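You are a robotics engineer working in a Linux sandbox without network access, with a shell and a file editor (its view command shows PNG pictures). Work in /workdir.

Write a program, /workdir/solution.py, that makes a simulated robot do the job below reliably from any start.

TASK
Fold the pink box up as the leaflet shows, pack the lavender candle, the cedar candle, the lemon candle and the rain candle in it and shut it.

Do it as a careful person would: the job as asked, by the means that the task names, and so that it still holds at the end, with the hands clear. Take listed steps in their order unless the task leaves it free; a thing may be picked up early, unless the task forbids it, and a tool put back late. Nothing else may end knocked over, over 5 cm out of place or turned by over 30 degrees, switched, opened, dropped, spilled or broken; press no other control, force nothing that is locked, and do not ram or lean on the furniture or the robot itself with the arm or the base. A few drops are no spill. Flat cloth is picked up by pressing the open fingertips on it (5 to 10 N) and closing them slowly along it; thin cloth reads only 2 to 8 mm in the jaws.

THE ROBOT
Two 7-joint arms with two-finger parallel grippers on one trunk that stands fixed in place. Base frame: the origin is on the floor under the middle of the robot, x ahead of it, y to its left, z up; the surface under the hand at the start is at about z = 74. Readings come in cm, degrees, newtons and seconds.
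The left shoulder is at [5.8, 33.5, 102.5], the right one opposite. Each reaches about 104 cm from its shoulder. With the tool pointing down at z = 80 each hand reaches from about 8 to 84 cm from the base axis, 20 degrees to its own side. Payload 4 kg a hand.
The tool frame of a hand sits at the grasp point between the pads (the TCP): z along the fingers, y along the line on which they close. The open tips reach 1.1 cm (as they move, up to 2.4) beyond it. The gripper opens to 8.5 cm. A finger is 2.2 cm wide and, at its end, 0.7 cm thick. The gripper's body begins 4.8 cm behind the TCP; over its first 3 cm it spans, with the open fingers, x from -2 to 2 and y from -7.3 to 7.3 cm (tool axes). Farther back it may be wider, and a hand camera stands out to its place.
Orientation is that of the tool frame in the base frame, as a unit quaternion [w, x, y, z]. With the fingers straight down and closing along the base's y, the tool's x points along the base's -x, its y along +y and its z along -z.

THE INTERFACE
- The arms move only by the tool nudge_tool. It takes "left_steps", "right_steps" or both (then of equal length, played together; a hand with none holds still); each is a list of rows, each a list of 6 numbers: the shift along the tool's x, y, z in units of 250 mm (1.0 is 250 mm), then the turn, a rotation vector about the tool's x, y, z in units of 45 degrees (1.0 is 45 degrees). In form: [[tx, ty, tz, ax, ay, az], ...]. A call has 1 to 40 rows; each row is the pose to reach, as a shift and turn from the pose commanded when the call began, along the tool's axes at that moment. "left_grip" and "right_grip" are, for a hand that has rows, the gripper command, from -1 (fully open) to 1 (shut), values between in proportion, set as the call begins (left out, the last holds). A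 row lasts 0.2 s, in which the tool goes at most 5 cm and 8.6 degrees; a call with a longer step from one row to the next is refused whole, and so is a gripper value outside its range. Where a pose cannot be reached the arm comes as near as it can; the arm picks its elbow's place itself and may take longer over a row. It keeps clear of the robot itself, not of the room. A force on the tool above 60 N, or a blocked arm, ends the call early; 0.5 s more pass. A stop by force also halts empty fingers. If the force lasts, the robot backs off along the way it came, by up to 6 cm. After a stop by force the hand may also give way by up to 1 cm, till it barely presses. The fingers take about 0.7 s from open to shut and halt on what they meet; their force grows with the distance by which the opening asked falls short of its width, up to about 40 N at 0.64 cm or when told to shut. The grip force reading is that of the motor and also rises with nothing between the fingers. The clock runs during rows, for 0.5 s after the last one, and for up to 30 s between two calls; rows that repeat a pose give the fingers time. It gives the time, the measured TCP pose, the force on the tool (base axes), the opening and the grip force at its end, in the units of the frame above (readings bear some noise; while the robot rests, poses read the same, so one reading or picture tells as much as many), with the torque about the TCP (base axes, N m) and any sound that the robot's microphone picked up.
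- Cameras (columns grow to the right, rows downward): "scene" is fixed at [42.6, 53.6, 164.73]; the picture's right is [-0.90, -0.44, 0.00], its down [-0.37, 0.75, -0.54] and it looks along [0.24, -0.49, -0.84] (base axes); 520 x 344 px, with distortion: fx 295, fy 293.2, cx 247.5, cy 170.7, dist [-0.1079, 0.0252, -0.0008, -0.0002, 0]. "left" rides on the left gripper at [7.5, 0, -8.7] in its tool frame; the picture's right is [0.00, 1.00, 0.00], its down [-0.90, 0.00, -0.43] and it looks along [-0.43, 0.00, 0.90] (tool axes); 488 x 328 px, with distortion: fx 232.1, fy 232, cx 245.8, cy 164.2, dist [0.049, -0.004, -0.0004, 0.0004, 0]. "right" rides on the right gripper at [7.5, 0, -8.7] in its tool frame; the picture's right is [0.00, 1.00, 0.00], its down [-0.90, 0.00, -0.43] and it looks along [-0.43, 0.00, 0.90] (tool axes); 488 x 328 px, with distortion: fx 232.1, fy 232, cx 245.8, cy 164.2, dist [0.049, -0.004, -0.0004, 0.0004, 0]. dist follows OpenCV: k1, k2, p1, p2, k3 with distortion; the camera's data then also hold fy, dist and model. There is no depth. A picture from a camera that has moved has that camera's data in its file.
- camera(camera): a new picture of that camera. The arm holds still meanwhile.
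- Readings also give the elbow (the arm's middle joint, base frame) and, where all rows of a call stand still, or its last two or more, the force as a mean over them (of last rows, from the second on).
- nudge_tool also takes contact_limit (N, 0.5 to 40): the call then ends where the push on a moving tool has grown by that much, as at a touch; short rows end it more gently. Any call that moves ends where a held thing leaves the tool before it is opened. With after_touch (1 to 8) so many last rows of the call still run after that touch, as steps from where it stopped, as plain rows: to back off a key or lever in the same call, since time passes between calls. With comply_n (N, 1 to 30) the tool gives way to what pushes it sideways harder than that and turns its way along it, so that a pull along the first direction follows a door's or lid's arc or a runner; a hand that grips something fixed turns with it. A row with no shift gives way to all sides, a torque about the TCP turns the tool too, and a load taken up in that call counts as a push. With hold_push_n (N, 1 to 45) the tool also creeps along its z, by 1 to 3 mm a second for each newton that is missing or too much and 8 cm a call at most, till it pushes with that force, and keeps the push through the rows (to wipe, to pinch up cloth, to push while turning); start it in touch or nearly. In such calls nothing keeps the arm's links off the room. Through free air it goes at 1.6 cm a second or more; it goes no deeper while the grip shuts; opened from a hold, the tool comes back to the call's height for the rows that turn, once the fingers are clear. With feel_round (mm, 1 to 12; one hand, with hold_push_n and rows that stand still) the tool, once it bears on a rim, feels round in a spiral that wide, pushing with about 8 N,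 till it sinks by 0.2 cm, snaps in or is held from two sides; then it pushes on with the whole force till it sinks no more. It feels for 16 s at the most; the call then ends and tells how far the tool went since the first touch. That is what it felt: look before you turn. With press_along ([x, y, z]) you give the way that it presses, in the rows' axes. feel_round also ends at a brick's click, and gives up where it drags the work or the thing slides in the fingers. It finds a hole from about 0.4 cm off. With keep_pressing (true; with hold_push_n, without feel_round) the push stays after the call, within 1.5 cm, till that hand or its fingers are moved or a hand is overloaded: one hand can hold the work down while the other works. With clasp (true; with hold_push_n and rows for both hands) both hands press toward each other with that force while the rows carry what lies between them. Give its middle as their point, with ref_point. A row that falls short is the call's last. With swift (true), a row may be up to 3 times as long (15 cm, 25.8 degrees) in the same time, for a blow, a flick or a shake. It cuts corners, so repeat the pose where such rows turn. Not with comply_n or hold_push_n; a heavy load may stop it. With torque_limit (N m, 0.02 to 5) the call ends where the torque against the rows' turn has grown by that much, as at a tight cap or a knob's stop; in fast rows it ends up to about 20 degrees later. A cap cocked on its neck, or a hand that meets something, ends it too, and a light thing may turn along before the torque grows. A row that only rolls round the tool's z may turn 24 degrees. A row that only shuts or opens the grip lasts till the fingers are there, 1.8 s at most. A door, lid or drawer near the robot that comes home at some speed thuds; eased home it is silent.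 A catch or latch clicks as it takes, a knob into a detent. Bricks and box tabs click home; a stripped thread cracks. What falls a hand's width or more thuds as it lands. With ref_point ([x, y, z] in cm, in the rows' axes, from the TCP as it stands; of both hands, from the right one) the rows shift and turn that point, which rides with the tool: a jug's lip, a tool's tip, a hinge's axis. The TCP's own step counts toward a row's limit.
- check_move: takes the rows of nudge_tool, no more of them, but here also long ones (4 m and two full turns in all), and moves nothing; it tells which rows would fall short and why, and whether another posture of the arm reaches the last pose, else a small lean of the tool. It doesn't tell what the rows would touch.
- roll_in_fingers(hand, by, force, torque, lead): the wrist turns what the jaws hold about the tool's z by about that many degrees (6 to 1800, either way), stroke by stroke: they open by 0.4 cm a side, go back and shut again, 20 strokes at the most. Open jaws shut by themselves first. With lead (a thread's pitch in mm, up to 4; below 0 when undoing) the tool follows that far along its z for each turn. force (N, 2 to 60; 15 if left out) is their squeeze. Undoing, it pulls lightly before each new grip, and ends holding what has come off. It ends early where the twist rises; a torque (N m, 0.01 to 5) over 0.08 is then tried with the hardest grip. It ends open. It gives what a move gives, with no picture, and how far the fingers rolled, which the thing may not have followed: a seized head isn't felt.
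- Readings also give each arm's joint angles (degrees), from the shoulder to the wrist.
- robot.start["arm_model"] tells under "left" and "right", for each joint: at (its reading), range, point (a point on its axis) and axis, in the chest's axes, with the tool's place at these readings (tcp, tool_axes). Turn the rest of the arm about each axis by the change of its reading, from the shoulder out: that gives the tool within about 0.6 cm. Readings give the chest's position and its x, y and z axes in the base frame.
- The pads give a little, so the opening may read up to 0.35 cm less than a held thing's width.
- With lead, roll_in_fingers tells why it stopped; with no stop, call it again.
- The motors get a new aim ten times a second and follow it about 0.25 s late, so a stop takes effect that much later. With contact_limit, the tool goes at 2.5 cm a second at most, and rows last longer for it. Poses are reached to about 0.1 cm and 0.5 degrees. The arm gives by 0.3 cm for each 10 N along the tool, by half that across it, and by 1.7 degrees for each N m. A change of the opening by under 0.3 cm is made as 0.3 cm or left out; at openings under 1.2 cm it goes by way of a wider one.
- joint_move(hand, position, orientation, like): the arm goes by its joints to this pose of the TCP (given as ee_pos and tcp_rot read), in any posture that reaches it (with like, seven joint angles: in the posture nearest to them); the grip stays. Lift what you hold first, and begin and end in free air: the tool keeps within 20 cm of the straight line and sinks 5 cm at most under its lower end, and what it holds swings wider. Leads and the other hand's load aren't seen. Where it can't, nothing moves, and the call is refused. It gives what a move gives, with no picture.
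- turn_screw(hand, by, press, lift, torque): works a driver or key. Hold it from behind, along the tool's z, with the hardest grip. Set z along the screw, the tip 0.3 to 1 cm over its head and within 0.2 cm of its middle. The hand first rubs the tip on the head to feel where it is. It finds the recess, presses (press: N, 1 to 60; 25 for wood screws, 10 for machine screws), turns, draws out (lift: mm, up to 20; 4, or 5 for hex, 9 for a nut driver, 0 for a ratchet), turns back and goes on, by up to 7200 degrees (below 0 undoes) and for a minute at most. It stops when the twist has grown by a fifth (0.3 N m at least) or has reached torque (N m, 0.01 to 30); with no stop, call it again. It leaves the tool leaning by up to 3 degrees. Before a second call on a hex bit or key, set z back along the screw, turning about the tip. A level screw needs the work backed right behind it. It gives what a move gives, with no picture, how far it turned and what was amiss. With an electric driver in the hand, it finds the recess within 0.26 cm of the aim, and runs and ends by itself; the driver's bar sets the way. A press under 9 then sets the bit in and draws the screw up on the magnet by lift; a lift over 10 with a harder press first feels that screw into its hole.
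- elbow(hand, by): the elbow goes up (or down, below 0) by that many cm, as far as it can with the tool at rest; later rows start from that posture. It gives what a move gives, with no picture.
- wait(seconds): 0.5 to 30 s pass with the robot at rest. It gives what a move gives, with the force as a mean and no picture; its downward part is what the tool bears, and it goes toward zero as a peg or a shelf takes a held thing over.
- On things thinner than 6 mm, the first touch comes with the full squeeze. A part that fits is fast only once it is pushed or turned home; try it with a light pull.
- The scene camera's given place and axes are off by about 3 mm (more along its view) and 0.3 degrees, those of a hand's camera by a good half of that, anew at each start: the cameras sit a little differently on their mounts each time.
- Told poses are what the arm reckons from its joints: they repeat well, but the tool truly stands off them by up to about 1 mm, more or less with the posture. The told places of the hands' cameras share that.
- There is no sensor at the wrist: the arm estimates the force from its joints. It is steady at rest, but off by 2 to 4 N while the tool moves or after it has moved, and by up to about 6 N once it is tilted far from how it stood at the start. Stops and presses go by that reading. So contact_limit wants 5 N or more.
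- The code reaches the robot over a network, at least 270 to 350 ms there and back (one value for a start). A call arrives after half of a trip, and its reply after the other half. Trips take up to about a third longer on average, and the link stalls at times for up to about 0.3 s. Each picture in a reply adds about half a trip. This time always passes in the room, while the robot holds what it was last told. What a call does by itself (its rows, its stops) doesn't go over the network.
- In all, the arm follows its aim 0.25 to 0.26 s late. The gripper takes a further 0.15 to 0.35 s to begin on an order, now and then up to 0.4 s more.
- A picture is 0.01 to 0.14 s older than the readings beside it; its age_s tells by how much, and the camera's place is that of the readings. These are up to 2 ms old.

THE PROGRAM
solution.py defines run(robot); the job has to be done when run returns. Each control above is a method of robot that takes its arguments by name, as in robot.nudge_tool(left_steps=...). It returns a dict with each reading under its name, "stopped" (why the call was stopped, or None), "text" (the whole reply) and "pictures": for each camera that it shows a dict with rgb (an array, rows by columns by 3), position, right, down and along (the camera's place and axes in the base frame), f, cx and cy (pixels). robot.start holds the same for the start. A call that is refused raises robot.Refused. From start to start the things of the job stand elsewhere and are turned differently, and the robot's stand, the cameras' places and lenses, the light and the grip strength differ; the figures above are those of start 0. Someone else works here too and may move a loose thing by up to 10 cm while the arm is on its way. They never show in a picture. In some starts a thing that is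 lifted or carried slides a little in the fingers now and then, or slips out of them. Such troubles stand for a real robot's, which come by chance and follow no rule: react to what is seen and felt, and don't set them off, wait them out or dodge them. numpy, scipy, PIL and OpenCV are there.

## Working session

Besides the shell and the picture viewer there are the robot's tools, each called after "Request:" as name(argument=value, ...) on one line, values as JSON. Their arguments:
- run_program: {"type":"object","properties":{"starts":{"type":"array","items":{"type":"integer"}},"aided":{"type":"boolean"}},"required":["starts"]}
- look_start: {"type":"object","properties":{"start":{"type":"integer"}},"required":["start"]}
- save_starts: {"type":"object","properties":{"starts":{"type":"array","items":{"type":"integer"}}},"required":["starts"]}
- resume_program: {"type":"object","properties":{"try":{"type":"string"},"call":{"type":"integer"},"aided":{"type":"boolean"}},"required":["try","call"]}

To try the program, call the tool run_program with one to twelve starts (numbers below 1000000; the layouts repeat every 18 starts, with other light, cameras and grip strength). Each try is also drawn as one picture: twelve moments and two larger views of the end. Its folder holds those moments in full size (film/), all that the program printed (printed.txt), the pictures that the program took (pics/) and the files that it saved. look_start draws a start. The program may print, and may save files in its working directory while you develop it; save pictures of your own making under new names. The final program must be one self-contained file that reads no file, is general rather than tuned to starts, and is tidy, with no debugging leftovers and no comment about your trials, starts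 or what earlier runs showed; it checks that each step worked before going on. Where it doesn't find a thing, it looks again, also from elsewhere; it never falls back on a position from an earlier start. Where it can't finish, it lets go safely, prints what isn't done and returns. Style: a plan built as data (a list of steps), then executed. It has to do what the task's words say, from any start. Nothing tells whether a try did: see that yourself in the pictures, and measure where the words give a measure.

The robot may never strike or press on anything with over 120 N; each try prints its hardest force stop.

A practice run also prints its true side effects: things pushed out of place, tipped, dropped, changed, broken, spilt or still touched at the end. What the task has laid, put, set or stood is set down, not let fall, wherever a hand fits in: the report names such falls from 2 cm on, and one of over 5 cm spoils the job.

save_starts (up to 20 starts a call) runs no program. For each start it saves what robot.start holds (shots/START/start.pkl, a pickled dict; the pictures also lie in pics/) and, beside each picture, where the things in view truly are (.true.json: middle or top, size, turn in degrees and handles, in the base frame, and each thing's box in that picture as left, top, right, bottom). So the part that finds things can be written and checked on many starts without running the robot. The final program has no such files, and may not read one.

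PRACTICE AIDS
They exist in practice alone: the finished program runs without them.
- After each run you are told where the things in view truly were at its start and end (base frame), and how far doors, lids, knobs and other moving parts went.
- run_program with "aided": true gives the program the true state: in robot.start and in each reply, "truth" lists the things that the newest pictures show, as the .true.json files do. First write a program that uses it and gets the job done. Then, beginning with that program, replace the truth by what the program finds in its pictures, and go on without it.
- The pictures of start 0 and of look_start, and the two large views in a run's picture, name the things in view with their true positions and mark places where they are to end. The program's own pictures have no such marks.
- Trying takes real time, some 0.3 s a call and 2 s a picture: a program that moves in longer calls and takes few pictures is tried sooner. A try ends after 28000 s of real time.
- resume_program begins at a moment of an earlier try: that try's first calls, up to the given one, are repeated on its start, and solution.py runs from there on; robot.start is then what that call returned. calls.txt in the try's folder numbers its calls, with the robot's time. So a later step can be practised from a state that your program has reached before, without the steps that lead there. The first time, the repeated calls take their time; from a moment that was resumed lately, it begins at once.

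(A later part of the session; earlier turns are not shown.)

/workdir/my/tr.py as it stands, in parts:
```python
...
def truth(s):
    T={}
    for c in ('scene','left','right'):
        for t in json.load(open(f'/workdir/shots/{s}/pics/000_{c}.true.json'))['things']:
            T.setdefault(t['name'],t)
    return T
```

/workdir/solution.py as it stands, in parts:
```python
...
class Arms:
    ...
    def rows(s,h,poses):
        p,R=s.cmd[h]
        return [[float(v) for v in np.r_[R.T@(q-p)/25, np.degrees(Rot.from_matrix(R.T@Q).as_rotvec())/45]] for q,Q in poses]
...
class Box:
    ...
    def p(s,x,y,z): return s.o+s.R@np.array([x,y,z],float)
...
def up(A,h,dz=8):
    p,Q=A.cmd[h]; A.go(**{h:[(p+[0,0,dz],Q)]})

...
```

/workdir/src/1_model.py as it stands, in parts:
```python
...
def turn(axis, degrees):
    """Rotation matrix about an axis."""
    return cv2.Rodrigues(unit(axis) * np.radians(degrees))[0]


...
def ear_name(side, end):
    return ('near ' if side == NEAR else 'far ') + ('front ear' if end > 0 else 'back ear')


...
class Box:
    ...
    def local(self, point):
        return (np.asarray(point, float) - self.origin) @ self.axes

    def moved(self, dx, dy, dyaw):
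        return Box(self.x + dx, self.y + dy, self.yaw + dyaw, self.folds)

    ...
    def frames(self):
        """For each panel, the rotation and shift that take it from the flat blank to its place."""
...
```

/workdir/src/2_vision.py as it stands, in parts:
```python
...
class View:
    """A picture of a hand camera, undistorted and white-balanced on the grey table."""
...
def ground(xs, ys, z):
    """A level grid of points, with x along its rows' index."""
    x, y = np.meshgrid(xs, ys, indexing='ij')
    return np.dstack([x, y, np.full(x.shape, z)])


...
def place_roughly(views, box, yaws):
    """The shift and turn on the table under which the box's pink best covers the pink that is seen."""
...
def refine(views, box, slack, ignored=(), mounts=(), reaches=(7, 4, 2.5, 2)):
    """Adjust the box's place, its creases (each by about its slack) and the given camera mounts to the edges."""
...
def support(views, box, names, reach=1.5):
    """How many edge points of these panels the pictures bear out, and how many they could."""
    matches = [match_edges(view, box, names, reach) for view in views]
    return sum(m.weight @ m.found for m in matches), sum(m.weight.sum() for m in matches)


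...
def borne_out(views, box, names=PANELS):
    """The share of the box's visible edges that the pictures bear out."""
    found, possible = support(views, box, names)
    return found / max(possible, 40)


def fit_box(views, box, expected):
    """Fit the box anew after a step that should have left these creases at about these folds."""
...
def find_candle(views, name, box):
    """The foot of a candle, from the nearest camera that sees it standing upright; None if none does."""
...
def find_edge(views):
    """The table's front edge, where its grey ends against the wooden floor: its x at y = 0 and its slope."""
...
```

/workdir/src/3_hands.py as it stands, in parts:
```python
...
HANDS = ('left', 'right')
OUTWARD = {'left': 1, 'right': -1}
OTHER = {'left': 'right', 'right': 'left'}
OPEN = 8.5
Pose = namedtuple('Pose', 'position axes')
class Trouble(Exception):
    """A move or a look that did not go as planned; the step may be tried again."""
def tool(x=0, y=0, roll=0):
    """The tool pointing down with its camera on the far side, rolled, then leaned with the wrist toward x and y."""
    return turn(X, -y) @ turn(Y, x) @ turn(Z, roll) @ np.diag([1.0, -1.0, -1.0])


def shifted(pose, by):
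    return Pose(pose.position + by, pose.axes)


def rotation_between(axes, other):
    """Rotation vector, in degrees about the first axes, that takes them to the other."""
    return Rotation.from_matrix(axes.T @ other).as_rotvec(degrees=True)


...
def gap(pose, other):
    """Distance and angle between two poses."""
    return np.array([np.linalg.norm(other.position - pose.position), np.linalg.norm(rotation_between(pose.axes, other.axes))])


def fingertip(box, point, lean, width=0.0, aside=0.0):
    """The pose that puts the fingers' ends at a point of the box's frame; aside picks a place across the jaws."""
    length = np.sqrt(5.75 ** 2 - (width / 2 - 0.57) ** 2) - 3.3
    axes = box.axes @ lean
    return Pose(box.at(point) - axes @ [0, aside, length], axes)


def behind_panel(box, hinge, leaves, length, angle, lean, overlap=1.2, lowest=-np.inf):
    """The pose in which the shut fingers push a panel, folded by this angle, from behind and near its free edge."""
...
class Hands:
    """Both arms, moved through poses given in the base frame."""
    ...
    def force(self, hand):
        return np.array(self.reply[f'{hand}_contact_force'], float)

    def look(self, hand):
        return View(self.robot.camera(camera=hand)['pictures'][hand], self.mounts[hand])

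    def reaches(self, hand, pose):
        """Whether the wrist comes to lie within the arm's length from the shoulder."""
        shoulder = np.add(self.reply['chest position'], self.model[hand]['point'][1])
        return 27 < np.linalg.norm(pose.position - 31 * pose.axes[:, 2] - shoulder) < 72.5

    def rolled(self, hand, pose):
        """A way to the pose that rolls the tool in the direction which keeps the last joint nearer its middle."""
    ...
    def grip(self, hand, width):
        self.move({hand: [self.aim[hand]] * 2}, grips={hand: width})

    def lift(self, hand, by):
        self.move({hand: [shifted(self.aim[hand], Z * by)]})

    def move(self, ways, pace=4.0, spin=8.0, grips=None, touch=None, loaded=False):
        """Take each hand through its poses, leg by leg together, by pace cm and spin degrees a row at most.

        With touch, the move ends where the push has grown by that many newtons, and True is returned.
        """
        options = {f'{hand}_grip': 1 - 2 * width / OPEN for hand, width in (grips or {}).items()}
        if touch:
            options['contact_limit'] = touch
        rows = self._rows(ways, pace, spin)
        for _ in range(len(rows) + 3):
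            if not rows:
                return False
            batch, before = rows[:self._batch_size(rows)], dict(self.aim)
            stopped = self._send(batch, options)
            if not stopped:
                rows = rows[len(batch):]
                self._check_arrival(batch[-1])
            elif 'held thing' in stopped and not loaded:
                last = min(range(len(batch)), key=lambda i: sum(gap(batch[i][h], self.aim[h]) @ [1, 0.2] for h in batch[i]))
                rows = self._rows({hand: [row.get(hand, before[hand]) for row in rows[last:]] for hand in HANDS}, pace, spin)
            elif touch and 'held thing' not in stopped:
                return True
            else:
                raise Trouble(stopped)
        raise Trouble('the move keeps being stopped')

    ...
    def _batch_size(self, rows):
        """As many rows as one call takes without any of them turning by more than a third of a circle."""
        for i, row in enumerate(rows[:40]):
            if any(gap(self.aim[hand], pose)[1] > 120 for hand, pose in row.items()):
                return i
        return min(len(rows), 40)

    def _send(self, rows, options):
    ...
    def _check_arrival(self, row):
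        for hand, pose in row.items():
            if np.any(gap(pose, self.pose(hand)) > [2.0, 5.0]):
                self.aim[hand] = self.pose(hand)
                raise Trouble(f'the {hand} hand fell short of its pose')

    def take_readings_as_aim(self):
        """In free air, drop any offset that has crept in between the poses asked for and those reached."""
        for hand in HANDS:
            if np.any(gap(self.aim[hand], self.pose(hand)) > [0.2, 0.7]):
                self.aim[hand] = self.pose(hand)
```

```bash
cd /workdir; python3 - <<'E'
s=open('src/3_hands.py').read()
s=s.replace('''        """As many rows as one call takes without any of them turning by more than a third of a circle."""
        for i, row in enumerate(rows[:40]):
            if any(gap(self.aim[hand], pose)[1] > 120 for hand, pose in row.items()):
                return i
        return min(len(rows), 40)
''','''        """How many rows go into one call: it may neither turn a tool too far nor swing the left arm far outward."""
        limit = max(wrist(self.aim['left'])[1] + 8, 36)
        for i, row in enumerate(rows[1:40], 1):
            if any(gap(self.aim[hand], pose)[1] > 120 for hand, pose in row.items()):
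                return i
            if 'left' in row and wrist(row['left'])[1] > limit:
                return i
        return min(len(rows), 40)

    def _tuck_elbow(self):
        """Keep the left elbow high and inward, away from the wall beside the table."""
        if self.reply['left_elbow'][1] > 52:
            try:
                self.reply = self.robot.elbow(hand='left', by=12)
            except self.robot.Refused:
                pass
''')
s=s.replace('''                self._check_arrival(batch[-1])
''','''                self._check_arrival(batch[-1])
                if 'left' in ways and pace > 1:
                    self._tuck_elbow()
''')
s=s.replace('''def rotation_between''','''def wrist(pose):
    return pose.position - 31 * pose.axes[:, 2]


def rotation_between''')
s=s.replace("np.linalg.norm(pose.position - 31 * pose.axes[:, 2] - shoulder)","np.linalg.norm(wrist(pose) - shoulder)")
open('src/3_hands.py','w').write(s)
E
cat > src/4_job.py <<'E'


# ---------------------------------------------------------------- the job

STATION_Y, STATION_INSET = 4.0, 3.8
WORK_ROOM = [(25, -40, 25), (10, 0, 36), (4, -56, 0)]
GRASP_HEIGHT = 2.6
SLOT = 3.2

Pair = namedtuple('Pair', 'name hand y hinge length')
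SIDES = Pair(side_name, 'left', 0.0, 8.15, 5.15)
WINGS = Pair(wing_name, 'right', -23.0, 7.75, 4.25)


class GiveUp(Exception):
    """A step that could not be done in all its tries."""


class Job:
    """What is known of the scene, and the actions that the plan is made of."""

    def __init__(self, robot):
        self.hands = Hands(robot)
        self.first_views = [View(robot.start['pictures'][hand], self.hands.mounts[hand]) for hand in HANDS]
        self.box = place_roughly(self.first_views, Box(65, 0, 0), range(-40, 41, 4))
        self.edge = None
        self.overview = []
        self.candles = {}
        self.peaks = {}
        self.carrying = None

    # ------------------------------------------------------------ running the plan

    def achieve(self, step):
        """Act and look in turn until the step's check holds."""
        for _ in range(step.tries):
            if step.check(self, 0):
                return
            for need in step.needs:
                self.achieve(need)
            try:
                step.action(self)
            except Trouble as trouble:
                print(f'{step.goal}: {trouble}')
                self.back_off()
            self.observe(step.folds)
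        if not step.check(self, 1):
            raise GiveUp(step.goal)

    def back_off(self):
        """Set down whatever is held, then draw both hands back along their fingers and up."""
        hands = self.hands
        if self.carrying:
            self.set_down()
        for hand in sorted(HANDS, key=lambda hand: hands.force(hand)[2]):
            pose = hands.aim[hand]
            back = shifted(pose, -4 * pose.axes[:, 2])
            try:
                hands.move({hand: [back, shifted(back, Z * max(0, TABLE + 16 - back.position[2]))]}, pace=1.5)
            except Trouble as trouble:
                print(f'backing off: {trouble}')

    # ------------------------------------------------------------ looking

    def standby(self, hand, shift=(0, 0, 0)):
        """A pose above the box from which the hand's camera sees its half of it."""
        top = max((PANELS[name].corners @ axes.T + origin)[:, 2].max() for name, (axes, origin) in self.box.frames().items())
        x, y = self.box.x + 4, self.box.y - 6 + 14 * OUTWARD[hand]
        lean = tool(x=-2 * max(0, x - 64), y=10 * OUTWARD[hand])
        return Pose(np.array([min(x, 64), y, max(TABLE + 23, top + 9)]) + shift, lean)

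    def look_from(self, poses):
        self.hands.move({hand: self.hands.rolled(hand, pose) for hand, pose in poses.items()}, grips=dict.fromkeys(poses, 0))
        self.hands.take_readings_as_aim()
        return [self.hands.look(hand) for hand in poses]

    def observe(self, expected):
        """Fit the box and the candles to new pictures, from other places too if the first do not bear the fit out."""
        for shift in ((0, 0, 0), (-5, 5, 3), (0, -6, 4), (-9, 0, 6)):
            views = self.look_from({hand: self.standby(hand, shift) for hand in HANDS})
            box = fit_box(views, self.box, expected)
            if borne_out(views, box) > 0.5:
                self.box = box
                self.note_candles(views)
                return views
        raise GiveUp('find the box')

    def note_candles(self, views):
        for name in CANDLE_HUES:
            spot = find_candle(views, name, self.box)
            if spot is not None:
                self.candles[name] = spot

    def search_table(self):
        """Look over both sides of the table until every candle is found."""
        for x, y in ((66, 36), (62, 46), (68, 18), (56, 28)):
            views = self.look_from({hand: Pose(np.array([x, y * OUTWARD[hand], TABLE + 24]), tool(x=-20)) for hand in HANDS})
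            self.overview += views
            self.note_candles(views)
            if len(self.candles) == len(CANDLE_HUES):
                return

    def survey(self):
        """Find the blank, the candles and the table's edge, and learn how the cameras sit on their mounts."""
        self.overview = self.observe({})
        self.search_table()
        views = [view for view in self.first_views + self.overview
                 if np.divide(*np.add(support([view], self.box, PANELS, reach=4), (0, 1))) > 0.6]
        self.box = refine(views, self.box, {}, mounts=list(self.hands.mounts.values()), reaches=(5, 3, 2, 2))
        self.note_candles(self.overview)
        self.edge = find_edge(self.overview)

    def surveyed(self, _):
        return self.edge is not None and len(self.candles) == len(CANDLE_HUES)

    # ------------------------------------------------------------ the work place

    def inset(self, y):
        """How far inside the table's edge the box's middle line runs at this place along it."""
        point = self.box.at((0, y, 0))
        return point[0] - self.edge @ (1, point[1])

    def station(self):
        """The place at which the blank's near side overhangs the edge."""
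        return Box(self.edge @ (1, STATION_Y) + STATION_INSET, STATION_Y, -np.degrees(self.edge[1]), self.box.folds)

    def at_station(self, lenient, within=0.9):
        astray = max(abs(self.inset(y) - STATION_INSET) for y in (12, -32))
        return astray < within + 0.3 * lenient and abs(self.box.y - STATION_Y) < 4

    def in_the_way(self, spot, margin=0.0):
        """Whether a candle here would be met by the blank on its way to the station or by the hands at work there."""
        station = self.station()
        x, y, _ = station.local(spot)
        if any(x < far + margin and low - margin < y < high + margin for far, low, high in WORK_ROOM):
            return True
        corners = np.vstack([panel.corners for panel in PANELS.values()])
        swept = cv2.convexHull(np.float32([box.at(corners)[:, :2] for box in (self.box, station)]).reshape(-1, 2))
        return cv2.pointPolygonTest(swept, (float(spot[0]), float(spot[1])), True) > -5 - margin

    def to_clear(self):
        return [name for name, spot in self.candles.items() if self.in_the_way(spot)]

    def drag_to_station(self):
        """Slide the blank under two fingertips, a little too far, since it lags behind them."""
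        box, station = self.box, self.station()
        grips = {'left': ((0, 0), tool(y=5)), 'right': ((0, -24), tool(y=-10))}
        travel = max(np.linalg.norm(station.at((*spot, 0)) - box.at((*spot, 0))) for spot, _ in grips.values())
        change = np.array([station.x - box.x, station.y - box.y, station.yaw - box.yaw])
        goal = box.moved(*change * (1 + min(0.25, 1.2 / travel)))

        def tips(place, *heights):
            return {hand: [fingertip(place, (*spot, z), lean) for z in heights] for hand, (spot, lean) in grips.items()}

        self.hands.move(tips(box, 10, 1))
        self.hands.move(tips(box, CARD - 0.6), pace=0.3)
        self.hands.move(tips(goal, CARD - 0.6), pace=0.5, spin=1)
        self.hands.move(tips(goal, 10))
        self.box = station

    # ------------------------------------------------------------ folding

    def peak(self, crease, usual, wanted, most):
        """How far to bend a crease: as usual at first, and then further by about twice what it fell short."""
        last = self.peaks.get(crease)
        self.peaks[crease] = usual if last is None else min(most, last + np.clip(2 * (wanted - self.box[crease]), 4, 20))
        return self.peaks[crease]

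    def hold(self, hand, spot, lean, ready=None):
        """Press the card down with one hand, after bringing the other to its ready pose alongside."""
        hands, box = self.hands, self.box
        ways = {hand: hands.rolled(hand, fingertip(box, (*spot, 11), lean))}
        if ready:
            ways[OTHER[hand]] = hands.rolled(OTHER[hand], ready)
        hands.move(ways)
        self.press(hand, spot, lean)

    def press(self, hand, spot, lean):
        touching = CARD + abs(lean[2]) @ (1.1, 0.72, 0)
        self.hands.move({hand: [fingertip(self.box, (*spot, touching + 0.7), lean)]})
        self.hands.move({hand: [fingertip(self.box, (*spot, touching - 1.2), lean)]}, pace=0.3)
        if self.hands.force(hand)[2] < 5:
            raise Trouble('the holding hand does not bear on the card')

    def crease(self, holder, spot, lean, approach, stroke, leave, pace=0.7):
        """While one hand holds the card, the other comes up, makes its stroke, takes it back and leaves."""
        hands, worker = self.hands, OTHER[holder]
        self.hold(holder, spot, lean, ready=approach[0])
        hands.move({worker: approach[1:]}, pace=2.5)
        hands.move({worker: stroke}, pace=pace)
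        hands.move({worker: leave}, pace=1.5)
        hands.lift(holder, 11)

    def kink_far(self, pair):
        """Tip the blank up about a far crease while the panel beyond it is held, so that this comes to stand off the table."""
        box, out = self.box, OUTWARD[pair.hand]
        y, lean, width = pair.y - 2 * out, tool(x=-40, y=-12 * out), 2 * pair.hinge + pair.length
        top = self.peak(pair.name(FAR) + ' kink', 65, 90, 80)
        stroke = [behind_panel(box, (pair.hinge, y), -X, width, a, lean, 1.8) for a in np.linspace(-5, top, 15)]
        edge = pair.hinge - width
        approach = [fingertip(box, (edge + dx, y, z), lean) for dx, z in ((-5, 9), (-4.7, -2), (-0.2, -2))]
        self.crease(pair.hand, (pair.hinge + 2.45, pair.y + 1.5 * out), tool(x=3, y=25 * out),
                    approach, stroke, stroke[::-1] + approach[::-1], pace=1.5)

    def fold_near(self, pair, usual, wanted):
        """Fold an overhanging panel up and over from below."""
        box, out, name = self.box, OUTWARD[pair.hand], pair.name(NEAR)
        y, first = pair.y - 1.5 * out, max(-10, box[name] - 25)
        angles = np.linspace(first, self.peak(name, usual, wanted, 172), 18)
        stroke = [behind_panel(box, (-pair.hinge, y), -X, pair.length, a, tool(x=-40 + 0.4 * max(0, a - 80), y=-12 * out))
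                  for a in angles]
        beside = shifted(stroke[0], -3.5 * box.axes[:, 0])
        away = [fingertip(box, (-13, y, z), tool(x=-30, y=-12 * out)) for z in (5, 11)]
        self.crease(pair.hand, (2.5, pair.y + 4.3 * out), tool(y=30 * out), [shifted(beside, 11 * Z), beside], stroke,
                    [pose for pose, a in zip(stroke, angles) if a > 70][::-1] + away)

    def fold_far(self, pair, usual, wanted):
        """Fold a kinked panel up and over, with the fingertips coming along the table."""
        box, out, name = self.box, OUTWARD[pair.hand], pair.name(FAR)
        y, lean = pair.y + 2 * out, tool(x=3, y=20 * out)
        angles = np.linspace(max(10, box[name] - 25), self.peak(name, usual, wanted, 172), 17)
        stroke = [behind_panel(box, (pair.hinge, y), X, pair.length, a, lean, lowest=0.4) for a in angles]
        beside = shifted(stroke[0], 1.5 * box.axes[:, 0])
        self.crease(OTHER[pair.hand], (-1.5, pair.y - 4.3 * out), tool(y=-28 * out), [shifted(beside, 10 * Z), beside], stroke,
                    [pose for pose, a in zip(stroke, angles) if a > 65][::-1] + [fingertip(box, (12.5, y, 10), lean)])

    def fold_ears(self, end, wanted):
        """Sweep each ear inward with the back of one finger, then pinch it against its side wall."""
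        hands, box = self.hands, self.box
        worker = 'left' if end > 0 else 'right'
        lean = tool(y=8 * end, roll=90)

        def jaws(side, inside, beyond, width=5.3, z=2.7):
            return fingertip(box, (side * (8.15 - inside + width / 2), end * (9.45 + beyond), z), lean, width)

        sides = [side for side in (FAR, NEAR) if box[ear_name(side, end)] < wanted]
        for side in sides:
            sweep = [(-3.2, 3.2), (-0.1, 3.3), (2.0, 2.4), (3.4, 0.4), (3.65, -3)]
            if box[ear_name(side, end)] > 65:
                sweep = sweep[2:]
            ready = jaws(side, *sweep[0], z=10)
            if side == sides[0]:
                self.hold(OTHER[worker], (0, -2.8 * end), tool(y=-22 if end > 0 else 30), ready)
            hands.move({worker: [ready, jaws(side, *sweep[0])]}, grips={worker: 5.3})
            hands.move({worker: [jaws(side, *place) for place in sweep]}, pace=0.7)
            last = 4.7 * sin(self.peak(ear_name(side, end), 166, wanted, 172))
            for inside, beyond, width in ((2.7, -4, 3.2), (last, -4.6, last + 0.3)):
                hands.move({worker: [jaws(side, inside, beyond, width)]}, pace=0.3, grips={worker: width})
            hands.move({worker: [jaws(side, 2.7, -4, 3.2)]}, pace=0.3, grips={worker: 4.2})
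            hands.move({worker: [jaws(side, 3.4, -2, 4.2), jaws(side, 3.0, 1.2, 4.2), jaws(side, 3.0, 1.2, 4.2, z=10)]}, pace=1.2)
        hands.lift(OTHER[worker], 11)

    def crease_inner_wall(self):
        """Break in the two close creases over which the front wall is to roll, the outer one first."""
        hands, box = self.hands, self.box
        lean, holding = tool(x=-8, y=45), tool(y=-42)

        def stroke(top):
            return [behind_panel(box, (np.interp(a, (50, 90), (-7.2, -1)), 14.43), Y, 5.0, a, lean, 1.3) for a in range(-10, top + 1, 10)]

        beside = shifted(stroke(0)[0], 3 * box.axes[:, 1])
        self.hold('right', (0, 14.75), holding, ready=shifted(beside, 11 * Z))
        hands.move({'left': [beside, stroke(0)[0]]}, pace=2.5)
        hands.move({'left': stroke(40)}, pace=0.8)
        hands.move({'left': stroke(40)[::-1]}, pace=1.5)
        hands.move({'right': [fingertip(box, (0, 14.4, 2), holding)]}, pace=1)
        self.press('right', (0, 11.3), holding)
        hands.move({'left': stroke(120)}, pace=0.8)
        hands.move({'left': stroke(120)[:7:-1] + [fingertip(box, (-7.2, 21, z), lean) for z in (4, 11)]}, pace=2)
        hands.lift('right', 11)

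    def lift_front_wall(self):
        box, lean = self.box, tool(x=-8, y=45)
        top = self.peak('front wall', 70, 35, 85)
        stroke = [behind_panel(box, (-7.2, 8.65), Y, 5.9, a, lean, 1.5) for a in np.linspace(-10, top, 9)]
        beside = fingertip(box, (-7.2, 21, -2), lean)
        self.crease('right', (0, -4), tool(y=-30), [shifted(beside, 13 * Z), beside, stroke[0]], stroke,
                    stroke[:4:-1] + [fingertip(box, (-7.2, 19, z), lean) for z in (2, 11)], pace=1)

    def roll_front_wall(self):
        """Stand the front wall up with one finger while the other turns the inner wall over it, then pinch the two."""
        hands, box = self.hands, self.box

        def outer(y, z, lean, width=4.5):
            return fingertip(box, (0, y, z), tool(y=lean), width, -width / 2)

        self.hold('right', (0, -4), tool(y=-30), ready=outer(20, 10, 50))
        hands.move({'left': [outer(19, 2, 50), outer(17, 1.6, 50)]}, grips={'left': 4.5})
        hands.move({'left': [outer(14.5, 1.6, 50), outer(12, 3, 50), outer(9.1, 3.9, 50), outer(9.05, 3.8, 5), outer(9.2, 3.8, -10)]},
                   pace=0.7, spin=4)
        for width, z, lean in ((3.9, 3.0, -8), (3.2, 2.2, -5), (2.3, 1.6, -2), (2.3, 0.7, -4)):
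            hands.move({'left': [outer(9 - 0.04 * lean, z, lean, width)] * 4}, grips={'left': width})
        hands.lift('right', 8)
        for width, lean in ((1.9, -1), (1.5, 3), (1.2, 7), (0.9, 10), (0.9, 0)):
            hands.move({'left': [outer(9, 0.6, lean, width)] * 5}, grips={'left': width})
        hands.grip('left', 2.5)
        hands.move({'left': [outer(9.8, 10, 0, 2.5)]}, pace=2)

    def lock_front_wall(self):
        """Pinch the doubled wall flat, so that its tabs stand over their slots, and press them home from above."""
        hands, box = self.hands, self.box
        hands.move({'left': [fingertip(box, (0, 8.3, z), tool(), 2.5) for z in (11, 7)]}, grips={'left': 2.5})
        hands.move({'left': [fingertip(box, (0, 8.3, 1.8), tool(), 2.5)]}, pace=1)
        for width in (0.8, 0.5, 2.5):
            hands.grip('left', width)
        hands.lift('left', 6)
        hands.grip('left', 0)
        hands.move({'left': [fingertip(box, (0, 8.2, 6), tool())]})
        hands.move({'left': [fingertip(box, (0, 8.2, 4.2), tool())]}, pace=0.2)
        hands.lift('left', 7)

    def fold_flap(self):
        """Crease the flap only lightly: its spring against the front wall is what keeps the lid shut."""
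        box, lean = self.box, tool(x=-8, y=-45)
        x = -self.inset(-33) - 1.6
        top = self.peak('flap', 100, 53, 125)
        stroke = [behind_panel(box, (x, -30.1), -Y, 4.35, a, lean, 1.3) for a in np.linspace(-10, top, 12)]
        beside = shifted(stroke[0], -3 * box.axes[:, 1])
        self.crease('left', (0, -21), tool(y=22), [shifted(beside, 12 * Z), beside], stroke,
                    stroke[:3:-1] + [fingertip(box, (x, -38, z), lean) for z in (3, 11)])

    def fold_back_wall(self):
        """Raise the back wall, with the lid on it, from beneath its overhanging end."""
        hands, box = self.hands, self.box
        lean = tool(x=-40, y=-12, roll=180)

        def under(angle, clear=0.0, x=-6.9):
            along, face = Z * sin(angle) - Y * cos(angle), Y * sin(angle) + Z * cos(angle)
            depth = CARD / 2 + clear + np.interp(angle, (45, 90), (1.7, 1.0))
            return fingertip(box, np.array([x, -8.65, CARD / 2]) + 4 * along - depth * face, lean)

        stroke = [under(a) for a in np.linspace(0, self.peak('back wall', 90, 30, 100), 10)]
        aloft = Pose(box.at((-12, -24, 22)), tool(x=-15, y=-10, roll=180))
        hands.move({'right': hands.rolled('right', aloft)})
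        self.crease('left', (0, -2), tool(y=12), [fingertip(box, (-13, -12.6, 10), lean), under(0, 0.5, -11), under(0, 0.5)], stroke,
                    stroke[:2:-1] + [under(25, 0.5), under(25, 0.5, -12), fingertip(box, (-14, -14, 12), lean), shifted(aloft, 4 * Z)], pace=0.8)

    def push_back(self):
        """Push the tray wholly onto the table with the open fingertips."""
        hands, box, station = self.hands, self.box, self.station()
        goal = Box(station.x - STATION_INSET + 10.3, box.y, station.yaw, box.folds)

        def tips(place, x, z):
            return fingertip(place, (x, -2, z), tool(), OPEN)

        hands.move({'left': [tips(box, -11.5, 12)], 'right': [self.standby('right', (0, -12, 0))]}, grips={'left': OPEN})
        hands.move({'left': [tips(box, -11.5, 2.5), tips(box, -9.6, 2.5)]}, pace=2)
        hands.move({'left': [tips(goal, -9.4, 2.5)]}, pace=1, spin=2)
        hands.move({'left': [tips(goal, -11.5, 2.5), tips(goal, -11.5, 14)]})
        self.box = goal

    # ------------------------------------------------------------ the candles

    def grasp(self, name):
        """The hand and the pose for a candle: jaws clear of its neighbours, leaned only as far as the reach asks."""
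        spot = self.candles[name]
        hand = 'left' if spot[1] > self.box.y - 6 else 'right'
        others = np.array([other - spot for key, other in self.candles.items() if key != name])
        options = []
        for roll in range(-90, 91, 15):
            for lean in range(0, 31, 3):
                pose = Pose(spot + Z * GRASP_HEIGHT, turn(Z, roll) @ tool(x=-lean))
                if self.hands.reaches(hand, shifted(pose, 8 * Z)):
                    fingers = np.outer(np.linspace(-5, 5, 11), pose.axes[:, 1])
                    room = np.linalg.norm(others[:, None] - fingers, axis=2).min(initial=6.5)
                    options.append((10 * room - lean - abs(roll) / 15, pose))
                    break
        if not options:
            raise Trouble(f'the {name} candle is out of reach')
        return hand, max(options, key=lambda option: option[0])[1]

    def pick_up(self, name):
        """Hover over a candle, look at it once more and take it; returns the hand and the pose in which it was taken."""
        hands = self.hands
        for _ in range(3):
            hand, pose = self.grasp(name)
            high = Pose(np.array([min(pose.position[0], 66), pose.position[1], hands.aim[hand].position[2]]), pose.axes)
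            aside = self.standby(OTHER[hand], (-2, 18 * OUTWARD[OTHER[hand]], 0))
            hands.move({hand: [high, shifted(pose, 8 * Z)], OTHER[hand]: [aside]}, grips={hand: 7.8})
            hands.take_readings_as_aim()
            spot = find_candle([hands.look(hand)], name, self.box)
            last = self.candles.pop(name)
            if spot is None:
                hands.move({hand: [high]})
                self.search_table()
                raise Trouble(f'the {name} candle was not where it had been')
            self.candles[name] = spot
            if np.linalg.norm(spot - last) < 2:
                break
            hands.move({hand: [high]})
        pose = Pose(spot + Z * GRASP_HEIGHT, pose.axes)
        hands.move({hand: [shifted(pose, 4.5 * Z)]})
        if hands.move({hand: [pose]}, pace=0.5, touch=10):
            raise Trouble(f'the fingers met something beside the {name} candle')
        hands.grip(hand, 4.6)
        if not 4.75 < hands.width(hand) < 5.4:
            hands.grip(hand, 7.8)
            raise Trouble(f'the {name} candle is not in the jaws')
        self.carrying = (name, hand)
        return hand, pose

    def carry(self, way, pace=3.0):
        name, hand = self.carrying
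        self.hands.move({hand: way}, pace=pace, loaded=True)
        if self.hands.width(hand) < 4.75:
            raise Trouble(f'the {name} candle slipped out')

    def set_down(self, floor=0.0, opening=7.0):
        """Lower the held candle until it stands, and let go of it."""
        (name, hand), self.carrying = self.carrying, None
        hands = self.hands
        pose = hands.aim[hand]
        if hands.width(hand) > 4.75:
            hands.move({hand: [shifted(pose, Z * (TABLE + floor + GRASP_HEIGHT - 0.1 - pose.position[2]))]}, pace=0.3, touch=7)
        hands.grip(hand, opening)
        self.candles[name] = np.r_[pose.position[:2], TABLE]

    def park(self, name):
        """Stand a candle on the nearest bare spot that is out of the way and in easy reach."""
        start = self.candles[name]
        hand, pose = self.grasp(name)
        others = [spot for key, spot in self.candles.items() if key != name]
        spots = ground(np.arange(self.edge[0] + 6, 80, 1.5), np.arange(20, 51, 1.5) * OUTWARD[hand], TABLE).reshape(-1, 3)
        for spot in sorted(spots, key=lambda spot: np.linalg.norm(spot - start)):
            if (all(np.linalg.norm(spot - other) > 9.5 for other in others) and not self.in_the_way(spot, 1.5)
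                    and self.hands.reaches(hand, Pose(spot + 13 * Z, tool())) and is_bare(self.overview, spot)):
                break
        else:
            raise Trouble(f'there is no free spot for the {name} candle')
        hand, pose = self.pick_up(name)
        over = Pose(spot + Z * (GRASP_HEIGHT + 4.3), pose.axes)
        self.carry([shifted(pose, 4.3 * Z), over, shifted(over, -3 * Z)])
        self.set_down()
        self.hands.lift(hand, 12)

    def clear_work_room(self):
        self.park(self.to_clear()[0])

    def packed(self, name):
        return name in self.candles and max(abs(self.box.local(self.candles[name])[:2])) < 5.8

    def pack(self, name):
        """Stand a candle in a free corner of the tray; one that is too far off to take upright is fetched nearer first."""
        if name not in self.candles:
            return self.search_table()
        hand, pose = self.grasp(name)
        if pose.axes[2, 2] > -cos(4):
            return self.park(name)
        hand, pose = self.pick_up(name)
        box, out = self.box, OUTWARD[hand]
        inside = [box.local(self.candles[key])[:2] for key in self.candles if self.packed(key)]
        corners = [np.array([x, y * out]) * SLOT for y in (1, -1) for x in (1, -1)]
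        slot = max(corners, key=lambda corner: min([4.5] + [np.linalg.norm(corner - other) for other in inside]))
        axes = box.axes @ tool(roll=45 * np.sign(slot[0] * slot[1]))
        behind_lid = box.local(pose.position)[1] < -8
        height = 19.5 if behind_lid else 10.5
        way_in = [Pose(box.at((slot[0], slot[1] - 8 * behind_lid, height)), axes), Pose(box.at((*slot, 10.5)), axes)]
        self.carry([shifted(pose, Z * (height - GRASP_HEIGHT)), *way_in])
        self.carry([Pose(box.at((*slot, 7)), axes)], pace=1.5)
        self.set_down(floor=CARD, opening=6.0)
        self.hands.move({hand: way_in[::-1]}, pace=3)
        del self.candles[name]

    # ------------------------------------------------------------ shutting

    def shut(self):
        """Straddle the back wall and tip the lid over with the upper finger, while the other hand steers the flap in."""
        hands, box = self.hands, self.box

        def corner(y, z):
            return fingertip(box, (0, y, z), tool(y=45), 0, 0.72)

        def steer(radius, angle):
            return corner(radius * cos(angle) - 8.65, radius * sin(angle) + 5.28)

        def straddle(wall, lean, back=0.0):
            along, face = Z * sin(wall) - Y * cos(wall), Y * sin(wall) + Z * cos(wall)
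            point = np.array([0, -8.65 - back, CARD / 2]) + 3.95 * along - CARD / 2 * face
            return fingertip(box, point, tool(y=-lean), OPEN, OPEN / 2)

        hands.move({'left': [corner(13, 12)], 'right': [fingertip(box, (0, -38, 22), tool(y=-40), OPEN)]}, grips={'right': OPEN})
        hands.move({'left': [corner(11, 4.4)], 'right': [fingertip(box, (0, -36, 10), tool(y=-70), OPEN), straddle(45, 70, 22)]})
        hands.move({'left': [corner(8.6, 4.4)]}, pace=0.7)
        hands.move({'right': [straddle(45, 70)]}, pace=1.5)
        hands.move({'right': [straddle(70, 70), straddle(88, 62), straddle(90, 50), straddle(90, 38)]}, pace=0.7, spin=3)
        hands.move({'left': [corner(12, 4.4), steer(22, 15), steer(20.5, 24)]}, pace=1.5)
        hands.move({'left': [steer(18.5, 24), steer(17, 22.5), steer(15.3, 20)]}, pace=0.6)
        hands.move({'left': [steer(15.3, 14), steer(15.3, 8)], 'right': [straddle(90, 31), straddle(90, 25)]}, pace=0.4, spin=1.6)
        hands.move({'left': [steer(15.5, 5.5), steer(16.1, 5.5)], 'right': [straddle(90, 21), straddle(90, 18)]}, pace=0.2, spin=1)
        hands.move({'left': [corner(10.5, 7), corner(12, 12)]}, pace=1)
        if hands.force('right')[2] > 9:
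            raise Trouble('the lid is caught on the way down')
        hands.move({'right': [straddle(90, 9)]}, spin=1.5)
        off = shifted(hands.aim['right'], box.axes @ (0, -1, 0.5))
        hands.move({'right': [off, shifted(off, box.axes @ (0, -1, 8))]}, pace=0.7)

    def is_shut(self, lenient):
        box = self.box
        return box['back wall'] > 80 and box['back wall'] + box['lid'] > 177 - lenient


# ---------------------------------------------------------------- the plan

Step = namedtuple('Step', 'goal action check folds needs tries', defaults=({}, (), 3))


def folding(goal, action, folds, needs=()):
    """A step that is done once its creases rest at no less than the first of their two angles; the second is usual."""
    def check(job, lenient):
        return all(job.box[name] >= least * (1 - 0.07 * lenient) for name, (least, _) in folds.items())

    return Step(goal, action, check, {name: usual for name, (_, usual) in folds.items()}, needs)


def packing(name):
    return Step(f'pack the {name} candle', lambda job: job.pack(name), lambda job, _: job.packed(name), tries=6)


CLEAR = Step('move the candles out of the way', Job.clear_work_room, lambda job, _: not job.to_clear(), tries=9)
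PLACE = Step('drag the blank to the edge', Job.drag_to_station, Job.at_station, needs=(CLEAR,), tries=6)
PLACE_CLOSELY = PLACE._replace(check=lambda job, lenient: job.at_station(lenient, within=0.55))
AT_EDGE = (CLEAR, PLACE)

PLAN = [
    Step('find the blank, the candles and the edge of the table', Job.survey, Job.surveyed),
    folding('kink the far side', lambda job: job.kink_far(SIDES), {'far side': (14, 22)}, AT_EDGE),
    folding('fold up the near side', lambda job: job.fold_near(SIDES, 148, 84), {'near side': (78, 84)}, AT_EDGE),
    folding('fold up the far side', lambda job: job.fold_far(SIDES, 148, 84), {'far side': (78, 84)}, AT_EDGE),
    folding('turn in the back ears', lambda job: job.fold_ears(-1, 85),
            {'far back ear': (85, 90), 'near back ear': (85, 90)}, (CLEAR,)),
    folding('turn in the front ears', lambda job: job.fold_ears(1, 82),
            {'far front ear': (82, 90), 'near front ear': (82, 90)}, (CLEAR,)),
    folding('crease the inner wall', Job.crease_inner_wall, {'wall top': (25, 44), 'inner wall': (-10, 12)}, AT_EDGE),
    folding('lift the front wall', Job.lift_front_wall, {'front wall': (25, 34)}, AT_EDGE),
    folding('roll the front wall over the ears', Job.roll_front_wall,
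            {'front wall': (83, 90), 'wall top': (60, 75), 'inner wall': (80, 103)}, (CLEAR,)),
    Step('press the tabs home', Job.lock_front_wall, lambda job, _: 'click' in job.hands.sounds,
         {'wall top': 90, 'inner wall': 90}),
    folding('kink the far wing', lambda job: job.kink_far(WINGS), {'far wing': (14, 22)}, AT_EDGE),
    folding('fold up the near wing', lambda job: job.fold_near(WINGS, 166, 93), {'near wing': (89, 93)}, AT_EDGE),
    folding('fold up the far wing', lambda job: job.fold_far(WINGS, 160, 93), {'far wing': (89, 93)}, AT_EDGE),
    folding('crease the flap', Job.fold_flap, {'flap': (42, 53)}, (CLEAR, PLACE_CLOSELY)),
    folding('raise the back wall', Job.fold_back_wall, {'back wall': (22, 30)}, AT_EDGE),
    Step('push the tray back onto the table', Job.push_back, lambda job, _: job.inset(0) > 9),
    *map(packing, CANDLE_HUES),
    Step('shut the lid', Job.shut, Job.is_shut, {'back wall': 88, 'lid': 92}),
]


def run(robot):
    job = Job(robot)
    for number, step in enumerate(PLAN):
        try:
            job.achieve(step)
        except (GiveUp, Trouble) as failure:
            job.back_off()
            print(f'Stopped at: {failure}. Not done: ' + '; '.join(later.goal for later in PLAN[number:]) + '.')
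            return
    print('The box is folded, packed and shut.')
E
cat > my/tail.py <<'E'


# ================================================================ development tail
import json, pickle, time
_SHORT={'right side':'near side','left side':'far side','right front ear':'near front ear','left front ear':'far front ear','right back ear':'near back ear','left back ear':'far back ear','lid flap':'flap','right lid wing':'near wing','left lid wing':'far wing'}
_AB=lambda n:''.join(w[0] for w in n.split()).upper() if ' ' in n else n.upper()
class _Spy:
    def __init__(s,robot):
        s.r=robot; s.Refused=robot.Refused; s.start=robot.start; s.n=DEV.get('call',0); s.truth={}; s.pics=[]; s.maxE=0; s.t=0; s.note(robot.start); s.maxF={'left':0,'right':0}
        if not s.start.get('pictures') or 'left' not in s.start['pictures'] or 'right' not in s.start['pictures']:
            s.start=dict(s.start); s.start['pictures']={h:s.camera(camera=h)['pictures'][h] for h in HANDS}
        if 'arm_model' not in s.start: s.start=dict(s.start,arm_model=DEV['state']['model'])
    def note(s,r):
        for t in r.get('truth',[]) or []: s.truth[t['name']]=t
        s.t=r.get('t',s.t)
    def __getattr__(s,name):
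        f=getattr(s.r,name)
        def call(**kw):
            r=f(**kw); s.n+=1; s.note(r)
            if name=='camera': s.pics.append((kw['camera'],r['pictures'][kw['camera']])); return r
            s.maxE=max(s.maxE,r['left_elbow'][1])
            for h in HANDS: s.maxF[h]=max(s.maxF[h],np.linalg.norm(r[h+'_contact_force']))
            ex=[l[:170] for l in r['text'].split('\n') if l and not l.startswith(('t:','left_','right_','chest','left joints','right joints','hardest','stops so far'))]
            if ex and not (len(ex)==1 and 'contact_limit' in kw and not r['stopped']): print(f'   >> {s.n} {name}',ex)
            if DEV.get('verbose') and any(v in getattr(s,'goal','') for v in DEV['verbose']):
                f1=lambda v:'['+' '.join(f'{x:.1f}' for x in v)+']'
                b=_true_box(s,None); loc=(lambda p:b.local(p)) if b else (lambda p:p)
                now={t['name'] for t in r.get('truth',[]) or []}
                fo=' '.join(f"{_AB(_SHORT.get(n[9:],n[9:]))}={t['now']:.0f}" for n,t in sorted(s.truth.items()) if 'now' in t and abs(t['now'])>1.5 and n in now)
                print(f"    {s.n} {name[:5]} L{f1(loc(r['left_ee_pos']))}F{f1(r['left_contact_force'])}w{r['left_width']:.1f} R{f1(loc(r['right_ee_pos']))}F{f1(r['right_contact_force'])}w{r['right_width']:.1f} E{r['left_elbow'][1]:.0f}", f'({b.x:.1f} {b.y:.1f} {b.yaw:.1f})' if b else '',fo)
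            return r
        return call
def _true_box(s,old):
    T=s.truth
    if 'pink box' not in T: return None
    b=T['pink box']; yaw=(b['yaw']+360)%360-180; c=np.array(b['centre'][:2])
    loc={'pink box back wall':(0,-8.65),'pink box front wall':(0,8.65),'pink box right side':(-8.15,0),'pink box left side':(8.15,0)}
    P=[(np.zeros(2),c)]+[(np.array(v),np.array(T[n]['pivot'][:2])) for n,v in loc.items() if n in T and np.linalg.norm(np.array(T[n]['pivot'][:2])-c-turn(Z,yaw)[:2,:2]@v)<0.3]
    if len(P)>=3:
        a=np.array([p[0] for p in P]); w=np.array([p[1] for p in P]); am=a.mean(0); wm=w.mean(0); a=a-am; w=w-wm
        yaw=np.degrees(np.arctan2((a[:,0]*w[:,1]-a[:,1]*w[:,0]).sum(),(a*w).sum())); c=wm-turn(Z,yaw)[:2,:2]@am
    folds=dict(old.folds) if old else dict.fromkeys(CREASES,0.0)
    for n,t in T.items():
        if 'now' in t and n.startswith('pink box'): folds[_SHORT.get(n[9:],n[9:])]=t['now']
    return Box(c[0],c[1],yaw,folds)
_bx=lambda b:[float(b.x),float(b.y),float(b.yaw),{k:float(v) for k,v in b.folds.items()}]
_observe=Job.observe
def _obs(self,expected):
    s=self.hands.robot; prior=self.box; s.pics=[]; t0=time.process_time()
    try: views=_observe(self,expected); ratio=borne_out(views,self.box)
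    except GiveUp:
        views=None; ratio=0
    b=self.box; t=_true_box(s,prior)
    line=f"  #{s.n} t{s.t:.0f} look x{len(s.pics)//2} r{ratio:.2f} cpu{time.process_time()-t0:.1f} E{s.maxE:.0f} F{s.maxF['left']:.0f}/{s.maxF['right']:.0f} ({b.x:.1f} {b.y:.1f} {b.yaw:.1f})"; s.maxE=0; s.maxF={'left':0,'right':0}
    if self.edge is not None: line+=f' in {self.inset(12):.1f}/{self.inset(-32):.1f}'
    if t:
        line+=f' err({b.x-t.x:.2f} {b.y-t.y:.2f} {b.yaw-t.yaw:.1f}) '+' '.join(f'{_AB(n)}={b[n]:.0f}/{t[n]:.0f}' for n in CREASES if n in expected or abs(b[n]-t[n])>3.5 or abs(b[n]-prior[n])>3)
        line+=' '+' '.join(f"{n[:3]}~{np.linalg.norm(p[:2]-s.truth[n+' candle']['centre'][:2]):.1f}" for n,p in self.candles.items() if n+' candle' in s.truth and np.linalg.norm(p[:2]-s.truth[n+' candle']['centre'][:2])>0.35)
    else: line+=' '+' '.join(f'{_AB(n)}={b[n]:.0f}' for n in CREASES if n in expected or abs(b[n]-prior[n])>3)
    print(line)
    pickle.dump(dict(pics=s.pics,prior=_bx(prior),expected=expected,fit=_bx(b),true=t and _bx(t),mounts=self.hands.mounts,truth=s.truth,goal=s.goal),open(f'look_{s.n:04d}.pkl','wb'))
    if t and DEV.get('cheat'): self.box=t; return views or [View(p,self.hands.mounts[h]) for h,p in s.pics]
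    if views is None: raise GiveUp('find the box')
    return views
Job.observe=_obs
_achieve=Job.achieve
def _ach(self,step):
    s=self.hands.robot
    def action(job):
        s.goal=step.goal
        st=dict(call=s.n,step=self.number,box=_bx(self.box),edge=None if self.edge is None else list(map(float,self.edge)),candles={k:list(map(float,v)) for k,v in self.candles.items()},peaks={k:float(v) for k,v in self.peaks.items()},mounts={k:list(map(float,v)) for k,v in self.hands.mounts.items()},sounds=self.hands.sounds,model=self.hands.model,extra={k:v for k,v in vars(self).items() if isinstance(v,(bool,int,float,str))})
        open('states.txt','a').write(json.dumps(st)+'\n')
        print(f'== {s.n} {step.goal}')
        return step.action(job)
    return _achieve(self,step._replace(action=action))
Job.achieve=_ach
def run(robot):
    spy=_Spy(robot); job=Job(spy); first=0
    st=DEV.get('state')
    if st:
        first=st['step']; job.box=Box(*st['box']); job.edge=st['edge'] and np.array(st['edge']); job.candles={k:np.array(v) for k,v in st['candles'].items()}; job.peaks=st['peaks']; job.hands.sounds=st['sounds']
        vars(job).update(st['extra'])
        for h in HANDS: job.hands.mounts[h][:]=st['mounts'][h]
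        if 'goal' in DEV: first=[i for i,p in enumerate(PLAN) if DEV['goal'] in p.goal][0]
        global is_bare
        is_bare=lambda v,s:True
    for number,step in list(enumerate(PLAN))[first:]:
        job.number=number
        try: job.achieve(step)
        except (GiveUp,Trouble) as failure:
            job.back_off(); print(f'Stopped at: {failure}. Not done: {step.goal}'); return
        if number==0: print('edge',job.edge,'mounts',{h:m.round(2).tolist() for h,m in job.hands.mounts.items()},{k:v[:2].round(1).tolist() for k,v in job.candles.items()})
        if DEV.get('until') and DEV['until'] in step.goal: print('until reached',spy.n); return
    print('The box is folded, packed and shut.',spy.n,spy.t)
E
cat > my/build.py <<'E'
"""build.py final | [cheat] [until=..] [verbose=a,b] [from=RUN:CALL] [goal=..]"""
import sys,glob,json
src=''.join(open(f).read() for f in sorted(glob.glob('/workdir/src/*.py')))
if 'final' not in sys.argv:
    DEV={}
    for a in sys.argv[1:]:
        k,_,v=a.partition('=')
        if k=='from':
            r,c=v.split(':'); d=glob.glob(f'/workdir/runs/{r}_*')[0]
            S=[json.loads(l) for l in open(d+'/states.txt')]
            DEV['state']=[s for s in S if s['call']==int(c)][-1]; DEV['call']=int(c); print(d,c)
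        else: DEV[k]=v.split(',') if k=='verbose' else (v or True)
    src+='\nDEV='+repr(DEV)+open('/workdir/my/tail.py').read()
open('/workdir/solution.py','w').write(src); compile(src,'s','exec')
E
python3 my/build.py cheat "until=kink the far side"; python3 -m pyflakes solution.py 2>/dev/null | head
```

```text
(no output)
```

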